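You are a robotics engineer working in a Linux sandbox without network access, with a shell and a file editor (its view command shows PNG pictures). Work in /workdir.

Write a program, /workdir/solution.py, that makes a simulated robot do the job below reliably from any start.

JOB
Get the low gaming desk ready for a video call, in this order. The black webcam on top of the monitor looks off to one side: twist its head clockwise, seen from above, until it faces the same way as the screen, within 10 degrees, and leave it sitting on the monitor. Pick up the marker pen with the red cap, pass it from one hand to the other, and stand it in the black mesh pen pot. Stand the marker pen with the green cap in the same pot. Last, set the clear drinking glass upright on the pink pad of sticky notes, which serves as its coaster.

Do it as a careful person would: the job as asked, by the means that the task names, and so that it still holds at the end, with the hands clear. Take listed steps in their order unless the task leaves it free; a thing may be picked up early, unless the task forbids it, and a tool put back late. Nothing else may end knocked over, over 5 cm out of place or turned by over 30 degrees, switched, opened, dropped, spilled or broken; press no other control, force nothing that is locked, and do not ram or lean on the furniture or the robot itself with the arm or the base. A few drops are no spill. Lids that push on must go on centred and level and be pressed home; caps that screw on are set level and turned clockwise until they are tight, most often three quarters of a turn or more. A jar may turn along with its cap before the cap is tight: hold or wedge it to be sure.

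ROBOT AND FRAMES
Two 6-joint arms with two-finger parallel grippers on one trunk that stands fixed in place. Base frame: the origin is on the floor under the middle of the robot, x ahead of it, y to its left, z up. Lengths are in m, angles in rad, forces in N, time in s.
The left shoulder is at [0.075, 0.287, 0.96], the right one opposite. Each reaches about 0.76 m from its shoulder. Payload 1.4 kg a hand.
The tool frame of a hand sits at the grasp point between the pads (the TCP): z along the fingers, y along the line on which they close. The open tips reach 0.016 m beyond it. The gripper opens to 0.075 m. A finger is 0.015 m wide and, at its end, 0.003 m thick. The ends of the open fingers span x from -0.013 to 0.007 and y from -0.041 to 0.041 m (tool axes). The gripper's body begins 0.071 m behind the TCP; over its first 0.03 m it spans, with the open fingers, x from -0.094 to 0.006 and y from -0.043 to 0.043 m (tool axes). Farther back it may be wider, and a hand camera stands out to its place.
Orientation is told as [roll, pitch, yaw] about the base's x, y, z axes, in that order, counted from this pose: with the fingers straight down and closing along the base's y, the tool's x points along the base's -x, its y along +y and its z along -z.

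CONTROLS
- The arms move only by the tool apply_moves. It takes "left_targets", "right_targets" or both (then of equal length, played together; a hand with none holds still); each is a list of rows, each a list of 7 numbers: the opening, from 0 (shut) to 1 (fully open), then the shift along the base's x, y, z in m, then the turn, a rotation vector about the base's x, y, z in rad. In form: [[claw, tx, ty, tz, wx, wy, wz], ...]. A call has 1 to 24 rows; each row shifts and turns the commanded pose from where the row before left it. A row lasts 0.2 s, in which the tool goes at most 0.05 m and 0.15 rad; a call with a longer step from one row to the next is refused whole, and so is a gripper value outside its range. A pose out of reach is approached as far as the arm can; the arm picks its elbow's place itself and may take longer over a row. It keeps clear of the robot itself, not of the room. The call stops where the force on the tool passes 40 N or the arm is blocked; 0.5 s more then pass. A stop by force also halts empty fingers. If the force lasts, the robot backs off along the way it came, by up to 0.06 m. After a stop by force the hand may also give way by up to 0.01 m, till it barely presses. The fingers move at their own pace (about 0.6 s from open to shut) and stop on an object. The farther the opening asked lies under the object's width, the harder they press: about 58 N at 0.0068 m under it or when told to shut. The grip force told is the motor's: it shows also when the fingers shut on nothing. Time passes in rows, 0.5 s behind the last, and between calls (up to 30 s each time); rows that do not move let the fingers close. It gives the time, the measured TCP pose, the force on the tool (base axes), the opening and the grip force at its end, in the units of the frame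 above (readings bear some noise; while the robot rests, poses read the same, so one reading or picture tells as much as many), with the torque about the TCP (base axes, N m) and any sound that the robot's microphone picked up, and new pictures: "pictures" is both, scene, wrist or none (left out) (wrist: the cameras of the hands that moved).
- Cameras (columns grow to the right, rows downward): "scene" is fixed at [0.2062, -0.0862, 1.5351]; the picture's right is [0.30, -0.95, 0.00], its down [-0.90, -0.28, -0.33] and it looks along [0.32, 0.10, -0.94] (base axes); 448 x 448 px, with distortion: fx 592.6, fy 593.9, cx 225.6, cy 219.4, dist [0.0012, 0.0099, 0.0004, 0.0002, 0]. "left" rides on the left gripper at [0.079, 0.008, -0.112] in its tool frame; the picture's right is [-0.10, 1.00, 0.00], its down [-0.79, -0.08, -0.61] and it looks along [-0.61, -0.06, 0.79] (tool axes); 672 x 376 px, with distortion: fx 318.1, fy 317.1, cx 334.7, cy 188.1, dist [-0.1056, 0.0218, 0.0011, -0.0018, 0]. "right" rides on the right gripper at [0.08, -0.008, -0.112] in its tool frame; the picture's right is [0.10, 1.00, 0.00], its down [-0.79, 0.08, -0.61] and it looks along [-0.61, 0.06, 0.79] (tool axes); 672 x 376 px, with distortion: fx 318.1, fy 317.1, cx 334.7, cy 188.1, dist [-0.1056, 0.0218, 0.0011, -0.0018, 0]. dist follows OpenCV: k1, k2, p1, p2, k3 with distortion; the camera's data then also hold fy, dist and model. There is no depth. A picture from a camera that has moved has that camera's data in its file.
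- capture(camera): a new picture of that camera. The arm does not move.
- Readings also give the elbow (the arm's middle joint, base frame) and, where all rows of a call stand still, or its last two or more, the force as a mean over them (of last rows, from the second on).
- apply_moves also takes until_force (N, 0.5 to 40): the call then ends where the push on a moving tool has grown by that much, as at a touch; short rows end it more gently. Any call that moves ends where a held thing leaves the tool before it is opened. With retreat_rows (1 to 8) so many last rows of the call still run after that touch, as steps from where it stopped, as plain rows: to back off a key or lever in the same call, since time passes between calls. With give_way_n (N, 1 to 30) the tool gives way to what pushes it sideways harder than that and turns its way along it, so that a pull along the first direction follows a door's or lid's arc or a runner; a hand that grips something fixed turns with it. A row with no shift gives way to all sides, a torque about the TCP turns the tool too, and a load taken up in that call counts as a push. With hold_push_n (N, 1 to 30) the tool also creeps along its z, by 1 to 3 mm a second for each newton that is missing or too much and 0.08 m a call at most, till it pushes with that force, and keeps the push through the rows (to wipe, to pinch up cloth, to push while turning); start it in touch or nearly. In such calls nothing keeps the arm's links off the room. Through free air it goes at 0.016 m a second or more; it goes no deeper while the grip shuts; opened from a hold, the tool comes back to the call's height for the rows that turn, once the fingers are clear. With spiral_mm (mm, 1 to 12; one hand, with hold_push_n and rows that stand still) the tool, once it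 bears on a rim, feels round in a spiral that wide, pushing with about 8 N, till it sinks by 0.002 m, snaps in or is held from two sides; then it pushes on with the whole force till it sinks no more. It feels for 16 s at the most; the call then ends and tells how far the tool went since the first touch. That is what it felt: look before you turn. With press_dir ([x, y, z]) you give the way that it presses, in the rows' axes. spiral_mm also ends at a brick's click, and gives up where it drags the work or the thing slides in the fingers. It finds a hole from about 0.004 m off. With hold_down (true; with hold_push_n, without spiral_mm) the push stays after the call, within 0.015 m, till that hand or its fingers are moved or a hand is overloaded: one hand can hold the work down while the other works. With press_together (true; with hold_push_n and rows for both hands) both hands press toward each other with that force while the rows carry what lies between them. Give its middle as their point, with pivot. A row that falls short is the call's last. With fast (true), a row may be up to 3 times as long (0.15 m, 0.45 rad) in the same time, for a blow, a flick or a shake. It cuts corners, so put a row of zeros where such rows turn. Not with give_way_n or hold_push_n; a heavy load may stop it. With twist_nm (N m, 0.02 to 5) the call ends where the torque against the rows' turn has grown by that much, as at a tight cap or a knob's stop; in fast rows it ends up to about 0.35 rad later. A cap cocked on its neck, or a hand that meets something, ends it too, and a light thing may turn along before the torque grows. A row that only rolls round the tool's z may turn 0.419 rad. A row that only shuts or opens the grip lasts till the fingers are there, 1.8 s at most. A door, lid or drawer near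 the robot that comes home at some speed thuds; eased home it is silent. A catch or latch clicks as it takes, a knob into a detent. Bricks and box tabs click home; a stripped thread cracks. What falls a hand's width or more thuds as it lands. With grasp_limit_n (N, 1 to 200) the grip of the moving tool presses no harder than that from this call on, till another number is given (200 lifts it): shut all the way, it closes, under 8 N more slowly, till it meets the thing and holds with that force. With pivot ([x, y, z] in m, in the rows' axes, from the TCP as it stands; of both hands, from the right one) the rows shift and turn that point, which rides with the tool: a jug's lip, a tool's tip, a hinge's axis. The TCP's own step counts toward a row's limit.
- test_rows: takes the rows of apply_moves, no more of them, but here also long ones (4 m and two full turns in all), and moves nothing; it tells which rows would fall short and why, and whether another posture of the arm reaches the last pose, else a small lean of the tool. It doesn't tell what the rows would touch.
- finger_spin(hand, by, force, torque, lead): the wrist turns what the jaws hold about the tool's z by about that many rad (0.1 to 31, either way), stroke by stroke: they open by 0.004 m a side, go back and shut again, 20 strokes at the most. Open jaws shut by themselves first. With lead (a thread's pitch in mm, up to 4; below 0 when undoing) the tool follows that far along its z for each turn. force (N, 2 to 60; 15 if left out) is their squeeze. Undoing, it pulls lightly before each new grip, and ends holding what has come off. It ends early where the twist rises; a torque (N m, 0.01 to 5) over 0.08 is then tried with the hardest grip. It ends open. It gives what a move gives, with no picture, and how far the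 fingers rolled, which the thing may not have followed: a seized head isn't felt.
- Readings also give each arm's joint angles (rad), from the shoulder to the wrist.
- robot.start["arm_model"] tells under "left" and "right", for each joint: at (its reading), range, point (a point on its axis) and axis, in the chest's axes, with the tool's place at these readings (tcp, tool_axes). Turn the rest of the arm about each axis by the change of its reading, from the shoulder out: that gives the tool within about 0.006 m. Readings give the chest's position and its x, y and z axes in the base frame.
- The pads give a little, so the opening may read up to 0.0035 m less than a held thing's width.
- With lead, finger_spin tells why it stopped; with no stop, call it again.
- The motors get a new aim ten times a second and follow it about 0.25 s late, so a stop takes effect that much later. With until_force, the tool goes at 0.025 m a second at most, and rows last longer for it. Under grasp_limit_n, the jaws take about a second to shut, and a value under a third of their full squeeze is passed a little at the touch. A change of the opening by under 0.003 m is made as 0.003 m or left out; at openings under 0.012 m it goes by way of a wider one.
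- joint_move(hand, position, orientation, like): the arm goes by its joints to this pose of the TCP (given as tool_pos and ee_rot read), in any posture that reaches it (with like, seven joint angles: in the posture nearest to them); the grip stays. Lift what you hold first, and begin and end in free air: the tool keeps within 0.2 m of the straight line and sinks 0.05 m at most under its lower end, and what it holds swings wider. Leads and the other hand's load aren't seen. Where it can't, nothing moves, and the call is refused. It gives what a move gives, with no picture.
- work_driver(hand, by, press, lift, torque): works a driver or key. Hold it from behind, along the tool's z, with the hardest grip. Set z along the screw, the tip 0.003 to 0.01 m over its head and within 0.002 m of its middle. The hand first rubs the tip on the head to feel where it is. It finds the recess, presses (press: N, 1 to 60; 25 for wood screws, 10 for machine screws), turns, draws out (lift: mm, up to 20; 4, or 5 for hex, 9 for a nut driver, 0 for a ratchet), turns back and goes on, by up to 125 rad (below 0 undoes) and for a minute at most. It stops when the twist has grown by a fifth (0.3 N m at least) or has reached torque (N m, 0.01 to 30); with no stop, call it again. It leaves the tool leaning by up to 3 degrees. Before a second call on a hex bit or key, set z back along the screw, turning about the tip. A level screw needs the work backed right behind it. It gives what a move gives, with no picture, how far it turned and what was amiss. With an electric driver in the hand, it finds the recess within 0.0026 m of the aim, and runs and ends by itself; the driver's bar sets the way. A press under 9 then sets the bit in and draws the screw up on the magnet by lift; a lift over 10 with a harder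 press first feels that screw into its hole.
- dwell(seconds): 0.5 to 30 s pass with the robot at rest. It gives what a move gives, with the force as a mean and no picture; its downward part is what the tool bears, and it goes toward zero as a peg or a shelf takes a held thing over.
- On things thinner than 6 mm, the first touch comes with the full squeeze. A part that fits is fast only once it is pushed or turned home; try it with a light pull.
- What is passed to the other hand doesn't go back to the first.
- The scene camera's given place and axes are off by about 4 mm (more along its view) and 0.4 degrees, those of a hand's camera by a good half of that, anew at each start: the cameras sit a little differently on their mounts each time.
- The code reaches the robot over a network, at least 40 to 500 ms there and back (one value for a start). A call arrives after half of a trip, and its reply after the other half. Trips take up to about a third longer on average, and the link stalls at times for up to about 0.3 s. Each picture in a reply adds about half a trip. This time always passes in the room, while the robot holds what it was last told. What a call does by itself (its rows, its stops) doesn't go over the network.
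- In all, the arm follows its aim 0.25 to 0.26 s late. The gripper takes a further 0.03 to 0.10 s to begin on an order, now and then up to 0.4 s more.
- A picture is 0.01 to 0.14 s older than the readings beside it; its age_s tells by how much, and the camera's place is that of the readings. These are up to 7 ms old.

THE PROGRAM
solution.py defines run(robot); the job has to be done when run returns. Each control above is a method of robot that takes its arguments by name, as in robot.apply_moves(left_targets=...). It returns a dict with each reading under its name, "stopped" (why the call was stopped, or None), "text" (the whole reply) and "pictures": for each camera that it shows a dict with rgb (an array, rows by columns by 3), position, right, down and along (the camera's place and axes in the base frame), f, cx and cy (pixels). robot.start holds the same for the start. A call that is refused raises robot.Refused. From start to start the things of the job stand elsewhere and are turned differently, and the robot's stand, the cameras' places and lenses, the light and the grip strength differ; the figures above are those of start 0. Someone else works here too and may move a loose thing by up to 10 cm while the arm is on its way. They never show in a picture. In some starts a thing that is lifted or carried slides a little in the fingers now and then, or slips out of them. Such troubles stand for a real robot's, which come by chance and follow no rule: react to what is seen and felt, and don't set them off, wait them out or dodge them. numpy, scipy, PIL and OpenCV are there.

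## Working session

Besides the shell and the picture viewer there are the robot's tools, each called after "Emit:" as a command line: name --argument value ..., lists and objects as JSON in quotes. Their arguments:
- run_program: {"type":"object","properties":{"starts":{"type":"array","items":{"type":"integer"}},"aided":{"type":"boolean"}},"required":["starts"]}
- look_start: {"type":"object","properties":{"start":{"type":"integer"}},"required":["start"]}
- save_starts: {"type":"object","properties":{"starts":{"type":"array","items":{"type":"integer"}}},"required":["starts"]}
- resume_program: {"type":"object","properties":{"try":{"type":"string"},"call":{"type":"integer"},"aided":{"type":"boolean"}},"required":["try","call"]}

Start 0 reads:
clock: 0.0
left_tool_pos: [0.2597, 0.0812, 1.0009]
left_ee_rot: [-0.009, 0.0, -0.004]
left_wrist_force: [-0.5, -0.2, 0.0]
left_wrist_torque: [-0.01, 0.03, 0.04]
left_width: 0.0749
left_gripper_force: 0.1
left_joint angles: [0.728, 0.209, 0.0, 1.511, 1.415, 1.564, 0.724]
left_elbow: [0.1162, 0.25, 1.218]
right_tool_pos: [0.336, -0.2084, 0.955]
right_ee_rot: [-0.003, -0.004, 0.0]
right_wrist_force: [0.7, 0.5, 0.1]
right_wrist_torque: [0.01, 0.0, 0.03]
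right_width: 0.0749
right_gripper_force: 0.0
right_joint angles: [0.281, 0.232, 0.0, 1.663, 1.243, 1.576, 0.281]
right_elbow: [0.138, -0.278, 1.2169]
chest position: [0.0, -0.0, 0.96]
chest axes: [[1.0, -0.0002, 0.0], [0.0002, 1.0, 0.0], [0.0, 0.0, 1.0]]
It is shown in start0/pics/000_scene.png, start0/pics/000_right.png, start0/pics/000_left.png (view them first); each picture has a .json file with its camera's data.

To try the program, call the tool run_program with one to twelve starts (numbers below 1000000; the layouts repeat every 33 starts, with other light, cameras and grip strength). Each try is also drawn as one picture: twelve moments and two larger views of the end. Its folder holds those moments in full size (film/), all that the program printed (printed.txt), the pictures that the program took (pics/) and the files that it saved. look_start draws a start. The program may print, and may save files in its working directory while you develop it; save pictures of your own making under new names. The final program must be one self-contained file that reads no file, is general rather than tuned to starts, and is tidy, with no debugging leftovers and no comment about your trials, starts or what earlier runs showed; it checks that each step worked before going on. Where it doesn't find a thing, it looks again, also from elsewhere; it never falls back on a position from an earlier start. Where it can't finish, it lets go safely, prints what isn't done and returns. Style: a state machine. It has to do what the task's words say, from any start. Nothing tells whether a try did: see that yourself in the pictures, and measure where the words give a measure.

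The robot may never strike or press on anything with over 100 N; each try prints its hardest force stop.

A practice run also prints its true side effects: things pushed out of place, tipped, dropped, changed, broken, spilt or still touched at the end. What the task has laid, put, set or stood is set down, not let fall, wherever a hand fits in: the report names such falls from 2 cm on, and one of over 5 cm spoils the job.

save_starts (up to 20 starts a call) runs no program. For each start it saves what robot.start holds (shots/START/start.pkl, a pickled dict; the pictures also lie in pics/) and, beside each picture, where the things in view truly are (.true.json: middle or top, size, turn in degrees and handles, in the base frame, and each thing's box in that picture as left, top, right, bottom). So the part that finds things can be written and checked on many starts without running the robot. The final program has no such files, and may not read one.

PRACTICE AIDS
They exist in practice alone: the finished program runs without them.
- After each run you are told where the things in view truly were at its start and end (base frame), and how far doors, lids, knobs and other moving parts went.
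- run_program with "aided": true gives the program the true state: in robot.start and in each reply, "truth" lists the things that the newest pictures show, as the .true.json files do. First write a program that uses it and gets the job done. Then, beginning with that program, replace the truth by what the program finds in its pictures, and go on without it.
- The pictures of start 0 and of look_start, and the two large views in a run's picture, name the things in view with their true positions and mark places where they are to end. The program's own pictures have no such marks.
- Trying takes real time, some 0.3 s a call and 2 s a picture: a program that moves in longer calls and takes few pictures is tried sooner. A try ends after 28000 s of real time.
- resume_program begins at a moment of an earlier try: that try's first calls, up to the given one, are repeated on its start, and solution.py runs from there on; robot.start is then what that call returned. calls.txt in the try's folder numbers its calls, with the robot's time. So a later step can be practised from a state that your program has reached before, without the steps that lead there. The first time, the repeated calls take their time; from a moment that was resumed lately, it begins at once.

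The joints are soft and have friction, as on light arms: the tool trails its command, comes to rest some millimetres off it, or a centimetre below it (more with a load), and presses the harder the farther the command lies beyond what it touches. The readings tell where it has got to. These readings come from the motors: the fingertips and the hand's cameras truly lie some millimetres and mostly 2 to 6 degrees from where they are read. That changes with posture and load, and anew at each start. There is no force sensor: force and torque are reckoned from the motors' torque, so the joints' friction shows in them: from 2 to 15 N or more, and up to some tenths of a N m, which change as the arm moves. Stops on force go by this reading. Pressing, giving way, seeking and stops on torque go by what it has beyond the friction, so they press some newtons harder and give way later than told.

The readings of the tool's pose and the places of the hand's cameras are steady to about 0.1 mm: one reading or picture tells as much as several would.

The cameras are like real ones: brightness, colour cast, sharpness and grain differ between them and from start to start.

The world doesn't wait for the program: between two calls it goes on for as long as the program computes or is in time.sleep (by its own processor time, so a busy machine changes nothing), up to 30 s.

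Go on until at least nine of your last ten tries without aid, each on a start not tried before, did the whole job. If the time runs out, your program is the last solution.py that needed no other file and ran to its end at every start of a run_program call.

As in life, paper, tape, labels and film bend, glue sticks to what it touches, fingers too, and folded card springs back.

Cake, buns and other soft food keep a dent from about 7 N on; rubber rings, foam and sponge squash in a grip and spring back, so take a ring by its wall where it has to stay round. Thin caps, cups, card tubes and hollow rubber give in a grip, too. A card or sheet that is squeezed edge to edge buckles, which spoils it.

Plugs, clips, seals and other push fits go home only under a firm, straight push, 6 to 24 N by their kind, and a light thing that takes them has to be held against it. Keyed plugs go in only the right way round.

```bash
cd /workdir; ls -laR . | head -50; cat start0/pics/*.json; nproc; free -g; python3 -V; python3 -c "import numpy, scipy, cv2, PIL; print(numpy.__version__, scipy.__version__, cv2.__version__, PIL.__version__)"; pip list 2>/dev/null
```

```text
.:
total 16
drwxr-xr-x  4 agent agent 4096 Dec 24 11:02 .
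drwxr-xr-x 22 root  root  4096 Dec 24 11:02 ..
drwxr-xr-x  2 agent agent 4096 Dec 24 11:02 pics
drwxr-xr-x  3 agent agent 4096 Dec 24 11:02 start0

./pics:
total 8
drwxr-xr-x 2 agent agent 4096 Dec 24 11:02 .
drwxr-xr-x 4 agent agent 4096 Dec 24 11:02 ..

./start0:
total 12
drwxr-xr-x 3 agent agent 4096 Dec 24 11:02 .
drwxr-xr-x 4 agent agent 4096 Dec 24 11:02 ..
drwxr-xr-x 2 agent agent 4096 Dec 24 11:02 pics

./start0/pics:
total 896
drwxr-xr-x 2 agent agent   4096 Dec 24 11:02 .
drwxr-xr-x 3 agent agent   4096 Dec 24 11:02 ..
-rw-r--r-- 1 agent agent    279 Jan  1  1970 000_left.json
-rw-r--r-- 1 agent agent 301056 Jan  1  1970 000_left.png
-rw-r--r-- 1 agent agent    278 Jan  1  1970 000_right.json
-rw-r--r-- 1 agent agent 308388 Jan  1  1970 000_right.png
-rw-r--r-- 1 agent agent    276 Jan  1  1970 000_scene.json
-rw-r--r-- 1 agent agent 281672 Jan  1  1970 000_scene.png
{"position": [0.1805, 0.0904, 1.1125], "right": [0.1022, 0.9947, -0.0089], "down": [0.7871, -0.0754, 0.6121], "along": [0.6083, -0.0696, -0.7907], "f": 318.1, "cx": 334.7, "cy": 188.1, "fy": 317.1, "dist": [-0.1056, 0.0218, 0.0011, -0.0018, 0], "model": "radial", "age_s": 0.085}{"position": [0.2556, -0.2157, 1.0671], "right": [-0.0969, 0.9953, -0.0032], "down": [0.7846, 0.0783, 0.6151], "along": [0.6124, 0.057, -0.7884], "f": 318.1, "cx": 334.7, "cy": 188.1, "fy": 317.1, "dist": [-0.1056, 0.0218, 0.0011, -0.0018, 0], "model": "radial", "age_s": 0.077}{"position": [0.2062, -0.0862, 1.5351], "right": [0.2992, -0.9542, 0.0], "down": [-0.9003, -0.2823, -0.3314], "along": [0.3162, 0.0991, -0.9435], "f": 592.6, "cx": 225.6, "cy": 219.4, "fy": 593.9, "dist": [0.0012, 0.0099, 0.0004, 0.0002, 0], "model": "radial", "age_s": 0.102}2
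               total        used        free      shared  buff/cache   available
Mem:               3           0           3           0           0           3
Swap:              0           0           0
Python 3.13.15
2.3.5 1.16.1 4.12.0 12.3.0
```

View /workdir/start0/pics/000_scene.png

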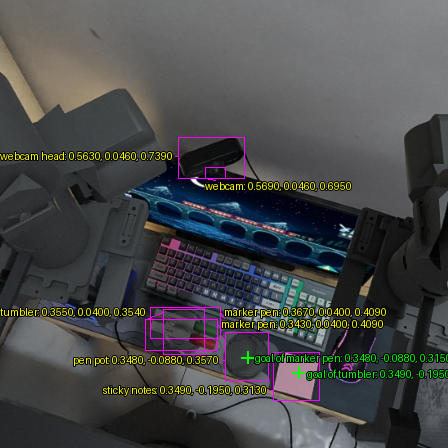

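View /workdir/start0/pics/000_right.png

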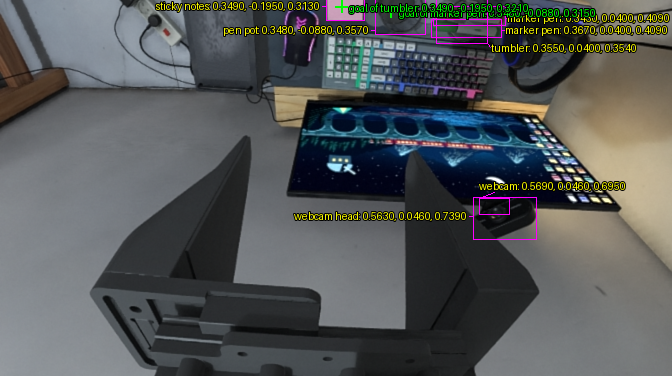

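View /workdir/start0/pics/000_left.png

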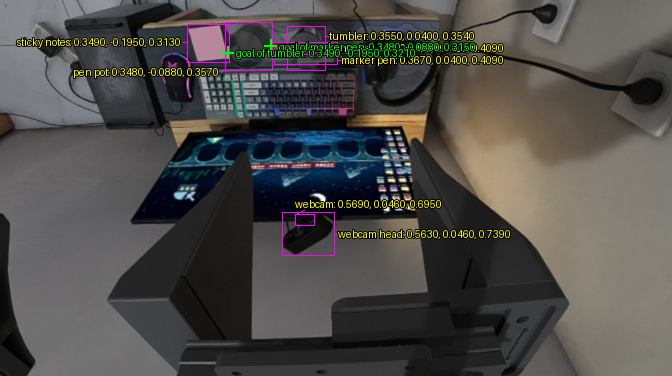

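Emit:
save_starts --starts '[0,1,2,3,4,5,6,7,8,9,10,11,12,13,14,15,16,17,18,19]'

```text
shots/0: start.pkl, pics/000_scene.true.json, pics/000_right.true.json, pics/000_left.true.json
shots/1: start.pkl, pics/000_scene.true.json, pics/000_right.true.json, pics/000_left.true.json
shots/2: start.pkl, pics/000_scene.true.json, pics/000_right.true.json, pics/000_left.true.json
shots/3: start.pkl, pics/000_scene.true.json, pics/000_right.true.json, pics/000_left.true.json
shots/4: start.pkl, pics/000_scene.true.json, pics/000_right.true.json, pics/000_left.true.json
shots/5: start.pkl, pics/000_scene.true.json, pics/000_right.true.json, pics/000_left.true.json
shots/6: start.pkl, pics/000_scene.true.json, pics/000_right.true.json, pics/000_left.true.json
shots/7: start.pkl, pics/000_scene.true.json, pics/000_right.true.json, pics/000_left.true.json
shots/8: start.pkl, pics/000_scene.true.json, pics/000_right.true.json, pics/000_left.true.json
shots/9: start.pkl, pics/000_scene.true.json, pics/000_right.true.json, pics/000_left.true.json
shots/10: start.pkl, pics/000_scene.true.json, pics/000_right.true.json, pics/000_left.true.json
shots/11: start.pkl, pics/000_scene.true.json, pics/000_right.true.json, pics/000_left.true.json
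shots/12: start.pkl, pics/000_scene.true.json, pics/000_right.true.json, pics/000_left.true.json
shots/13: start.pkl, pics/000_scene.true.json, pics/000_right.true.json, pics/000_left.true.json
shots/14: start.pkl, pics/000_scene.true.json, pics/000_right.true.json, pics/000_left.true.json
shots/15: start.pkl, pics/000_scene.true.json, pics/000_right.true.json, pics/000_left.true.json
shots/16: start.pkl, pics/000_scene.true.json, pics/000_right.true.json, pics/000_left.true.json
shots/17: start.pkl, pics/000_scene.true.json, pics/000_right.true.json, pics/000_left.true.json
shots/18: start.pkl, pics/000_scene.true.json, pics/000_right.true.json, pics/000_left.true.json
shots/19: start.pkl, pics/000_scene.true.json, pics/000_right.true.json, pics/000_left.true.json
```

Emit:
look_start --start 1

```text
clock: 0.0
left_tool_pos: [0.3145, 0.1073, 0.9424]
left_ee_rot: [-0.009, 0.002, -0.002]
left_wrist_force: [-0.5, 0.0, 0.6]
left_wrist_torque: [-0.06, 0.02, 0.01]
left_width: 0.075
left_gripper_force: 0.1
left_joint angles: [0.569, 0.325, 0.0, 1.597, 1.218, 1.562, 0.567]
left_elbow: [0.1481, 0.2439, 1.21]
right_tool_pos: [0.2869, -0.1683, 0.993]
right_ee_rot: [0.0, 0.009, -0.002]
right_wrist_force: [-0.6, 0.1, -1.1]
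right_wrist_torque: [0.0, 0.0, 0.03]
right_width: 0.075
right_gripper_force: 0.0
right_joint angles: [0.45, 0.119, 0.0, 1.649, 1.382, 1.567, 0.45]
right_elbow: [0.1059, -0.2778, 1.2219]
chest position: [-0.0002, 0.0002, 0.9599]
chest axes: [[1.0, -0.0002, 0.0], [0.0002, 1.0, 0.0], [0.0, 0.0, 1.0]]
pictures: runs/002_start1/pics/000_scene.png, runs/002_start1/pics/000_right.png, runs/002_start1/pics/000_left.png
```

```bash
cd /workdir; cat shots/0/pics/000_scene.true.json; echo; cat shots/0/pics/000_left.true.json; echo; python3 -c "
import pickle
s=pickle.load(open('shots/0/start.pkl','rb'))
for k,v in s.items():
    if k!='pictures': print(k, ':', v)
for c,p in s['pictures'].items():
    print(c,{k:(v if k!='rgb' else v.shape) for k,v in p.items()})
"
```

```text
{"time_s": 0.0, "things": [{"name": "webcam head", "centre": [0.563, 0.046, 0.739], "handles": [[0.563, 0.045, 0.745]], "moves": "turns", "axis": [0.05, -0.01, 1.0], "pivot": [0.561, 0.045, 0.72], "now": 40.0, "shut_open": [-60.0, 60.0], "box": [178, 137, 244, 178]}, {"name": "marker pen", "centre": [0.343, 0.04, 0.409], "size": [0.135, 0.02, 0.018], "yaw": -90.0, "tilt": 0, "foot_top_z": [0.4, 0.418], "box": [145, 319, 217, 350]}, {"name": "pen pot", "centre": [0.348, -0.088, 0.357], "size": [0.08, 0.08, 0.098], "yaw": -175.0, "tilt": 0, "foot_top_z": [0.308, 0.406], "box": [225, 332, 268, 380]}, {"name": "marker pen", "centre": [0.367, 0.04, 0.409], "size": [0.135, 0.02, 0.018], "yaw": -90.0, "tilt": 0, "foot_top_z": [0.4, 0.418], "box": [150, 307, 220, 338]}, {"name": "tumbler", "centre": [0.355, 0.04, 0.354], "size": [0.08, 0.078, 0.092], "yaw": -90.0, "tilt": 0, "foot_top_z": [0.308, 0.4], "box": [163, 309, 204, 354]}, {"name": "sticky notes", "centre": [0.349, -0.195, 0.313], "size": [0.076, 0.076, 0.01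], "yaw": 93.0, "tilt": 0, "foot_top_z": [0.308, 0.318], "box": [273, 352, 319, 400]}, {"name": "webcam", "centre": [0.569, 0.046, 0.695], "size": [0.04, 0.044, 0.05], "yaw": -90.0, "tilt": 3, "foot_top_z": [0.668, 0.721], "box": [205, 167, 225, 178]}]}
{"time_s": 0.0, "things": [{"name": "webcam head", "centre": [0.563, 0.046, 0.739], "handles": [[0.563, 0.045, 0.745]], "moves": "turns", "axis": [0.05, -0.01, 1.0], "pivot": [0.561, 0.045, 0.72], "now": 40.0, "shut_open": [-60.0, 60.0], "box": [282, 212, 334, 255]}, {"name": "marker pen", "centre": [0.343, 0.04, 0.409], "size": [0.135, 0.02, 0.018], "yaw": -90.0, "tilt": 0, "foot_top_z": [0.4, 0.418], "box": [272, 42, 337, 52]}, {"name": "pen pot", "centre": [0.348, -0.088, 0.357], "size": [0.08, 0.08, 0.098], "yaw": -175.0, "tilt": 0, "foot_top_z": [0.308, 0.406], "box": [225, 22, 272, 70]}, {"name": "marker pen", "centre": [0.367, 0.04, 0.409], "size": [0.135, 0.02, 0.018], "yaw": -90.0, "tilt": 0, "foot_top_z": [0.4, 0.418], "box": [274, 54, 337, 64]}, {"name": "tumbler", "centre": [0.355, 0.04, 0.354], "size": [0.08, 0.078, 0.092], "yaw": -90.0, "tilt": 0, "foot_top_z": [0.308, 0.4], "box": [287, 26, 325, 70]}, {"name": "sticky notes", "centre": [0.349, -0.195, 0.313], "size": [0.076, 0.076, 0.01], "yaw": 93.0, "tilt": 0, "foot_top_z": [0.308, 0.318], "box": [187, 24, 229, 62]}, {"name": "webcam", "centre": [0.569, 0.046, 0.695], "size": [0.04, 0.044, 0.05], "yaw": -90.0, "tilt": 3, "foot_top_z": [0.668, 0.721], "box": [295, 214, 314, 225]}]}
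stopped : None
text : clock: 0.0
left_tool_pos: [0.2597, 0.0812, 1.0009]
left_ee_rot: [-0.009, 0.0, -0.004]
left_wrist_force: [-0.5, -0.2, 0.0]
left_wrist_torque: [-0.01, 0.03, 0.04]
left_width: 0.0749
left_gripper_force: 0.1
left_joint angles: [0.728, 0.209, 0.0, 1.511, 1.415, 1.564, 0.724]
left_elbow: [0.1162, 0.25, 1.218]
right_tool_pos: [0.336, -0.2084, 0.955]
right_ee_rot: [-0.003, -0.004, 0.0]
right_wrist_force: [0.7, 0.5, 0.1]
right_wrist_torque: [0.01, 0.0, 0.03]
right_width: 0.0749
right_gripper_force: 0.0
right_joint angles: [0.281, 0.232, 0.0, 1.663, 1.243, 1.576, 0.281]
right_elbow: [0.138, -0.278, 1.2169]
chest position: [0.0, -0.0, 0.96]
chest axes: [[1.0, -0.0002, 0.0], [0.0002, 1.0, 0.0], [0.0, 0.0, 1.0]]
clock : 0.0
left_tool_pos : [0.2597, 0.0812, 1.0009]
left_ee_rot : [-0.009, 0.0, -0.004]
left_wrist_force : [-0.5, -0.2, 0.0]
left_wrist_torque : [-0.01, 0.03, 0.04]
left_width : 0.0749
left_gripper_force : 0.1
left_joint angles : [0.728, 0.209, 0.0, 1.511, 1.415, 1.564, 0.724]
left_elbow : [0.1162, 0.25, 1.218]
right_tool_pos : [0.336, -0.2084, 0.955]
right_ee_rot : [-0.003, -0.004, 0.0]
right_wrist_force : [0.7, 0.5, 0.1]
right_wrist_torque : [0.01, 0.0, 0.03]
right_width : 0.0749
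right_gripper_force : 0.0
right_joint angles : [0.281, 0.232, 0.0, 1.663, 1.243, 1.576, 0.281]
right_elbow : [0.138, -0.278, 1.2169]
chest position : [0.0, -0.0, 0.96]
chest axes : [[1.0, -0.0002, 0.0], [0.0002, 1.0, 0.0], [0.0, 0.0, 1.0]]
arm_model : {'left': {'at': [0.72763, 0.20909, 0.0, 1.51093, 1.41599, 1.56329, 0.72466], 'range': [[-2.58309, 3.01942], [-1.53589, 2.05949], [0.0, 0.0], [0.03491, 3.05433], [-1.53589, 1.53589], [0.03491, 3.10669], [-2.05949, 2.05949]], 'point': [[0.06, 0.3, -0.0409], [0.0749, 0.2867, 0.0], [0.0749, 0.2867, 0.0], [0.1159, 0.2502, 0.2582], [0.3034, 0.0831, 0.2811], [0.3333, 0.0566, 0.2074], [0.3037, 0.0826, 0.1718]], 'axis': [[0.0, 0.0, -1.0], [0.6651, 0.7468, 0.0], [0.0, 0.0, 0.0], [0.6651, 0.7468, 0.0], [0.6651, 0.7468, 0.0], [0.7467, -0.6651, 0.0055], [0.0009, 0.0092, 1.0]], 'slides': [False, False, False, False, False, False, False], 'tcp': [0.2596, 0.0815, 0.0409], 'tool_axes': [[-1.0, 0.0029, 0.0009], [0.0029, 1.0, -0.0092], [-0.0009, -0.0092, -1.0]]}, 'right': {'at': [0.2817, 0.23283, 0.0, 1.66278, 1.24337, 1.57533, 0.28082], 'range': [[-2.58309, 3.01942], [-1.53589, 2.05949], [0.0, 0.0], [0.03491, 3.05433], [-1.53589, 1.53589], [0.03491, 3.10669], [-2.05949, 2.05949]], 'point': [[0.06, -0.3, -0.0409], [0.0792, -0.2944, 0.0], [0.0792, -0.2944, 0.0], [0.1377, -0.2775, 0.2569], [0.3791, -0.2076, 0.2356], [0.4173, -0.1966, 0.1617], [0.3795, -0.2077, 0.1263]], 'axis': [[0.0, 0.0, 1.0], [-0.278, 0.9606, 0.0], [0.0, 0.0, 0.0], [-0.278, 0.9606, 0.0], [-0.278, 0.9606, 0.0], [-0.9606, -0.278, -0.0027], [0.0039, -0.0036, -1.0]], 'slides': [False, False, False, False, False, False, False], 'tcp': [0.336, -0.2082, -0.0049], 'tool_axes': [[-1.0, -0.0009, -0.0039], [-0.0009, 1.0, -0.0036], [0.0039, -0.0036, -1.0]]}}
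scene {'position': array([ 0.2062, -0.0862,  1.5351]), 'right': array([ 0.2992, -0.9542,  0.    ]), 'down': array([-0.9003, -0.2823, -0.3314]), 'along': array([ 0.3162,  0.0991, -0.9435]), 'f': 592.6, 'cx': 225.6, 'cy': 219.4, 'fy': 593.9, 'dist': array([0.0012, 0.0099, 0.0004, 0.0002, 0.    ]), 'model': 'radial', 'age_s': 0.102, 'rgb': (448, 448, 3)}
right {'position': array([ 0.2556, -0.2157,  1.0671]), 'right': array([-0.0969,  0.9953, -0.0032]), 'down': array([0.7846, 0.0783, 0.6151]), 'along': array([ 0.6124,  0.057 , -0.7884]), 'f': 318.1, 'cx': 334.7, 'cy': 188.1, 'fy': 317.1, 'dist': array([-0.1056,  0.0218,  0.0011, -0.0018,  0.    ]), 'model': 'radial', 'age_s': 0.077, 'rgb': (376, 672, 3)}
left {'position': array([0.1805, 0.0904, 1.1125]), 'right': array([ 0.1022,  0.9947, -0.0089]), 'down': array([ 0.7871, -0.0754,  0.6121]), 'along': array([ 0.6083, -0.0696, -0.7907]), 'f': 318.1, 'cx': 334.7, 'cy': 188.1, 'fy': 317.1, 'dist': array([-0.1056,  0.0218,  0.0011, -0.0018,  0.    ]), 'model': 'radial', 'age_s': 0.085, 'rgb': (376, 672, 3)}
```

Emit:
save_starts --starts '[20,21,22,23,24,25,26,27,28,29,30,31,32]'

```text
shots/20: start.pkl, pics/000_scene.true.json, pics/000_right.true.json, pics/000_left.true.json
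shots/21: start.pkl, pics/000_scene.true.json, pics/000_right.true.json, pics/000_left.true.json
shots/22: start.pkl, pics/000_scene.true.json, pics/000_right.true.json, pics/000_left.true.json
shots/23: start.pkl, pics/000_scene.true.json, pics/000_right.true.json, pics/000_left.true.json
shots/24: start.pkl, pics/000_scene.true.json, pics/000_right.true.json, pics/000_left.true.json
shots/25: start.pkl, pics/000_scene.true.json, pics/000_right.true.json, pics/000_left.true.json
shots/26: start.pkl, pics/000_scene.true.json, pics/000_right.true.json, pics/000_left.true.json
shots/27: start.pkl, pics/000_scene.true.json, pics/000_right.true.json, pics/000_left.true.json
shots/28: start.pkl, pics/000_scene.true.json, pics/000_right.true.json, pics/000_left.true.json
shots/29: start.pkl, pics/000_scene.true.json, pics/000_right.true.json, pics/000_left.true.json
shots/30: start.pkl, pics/000_scene.true.json, pics/000_right.true.json, pics/000_left.true.json
shots/31: start.pkl, pics/000_scene.true.json, pics/000_right.true.json, pics/000_left.true.json
shots/32: start.pkl, pics/000_scene.true.json, pics/000_right.true.json, pics/000_left.true.json
```

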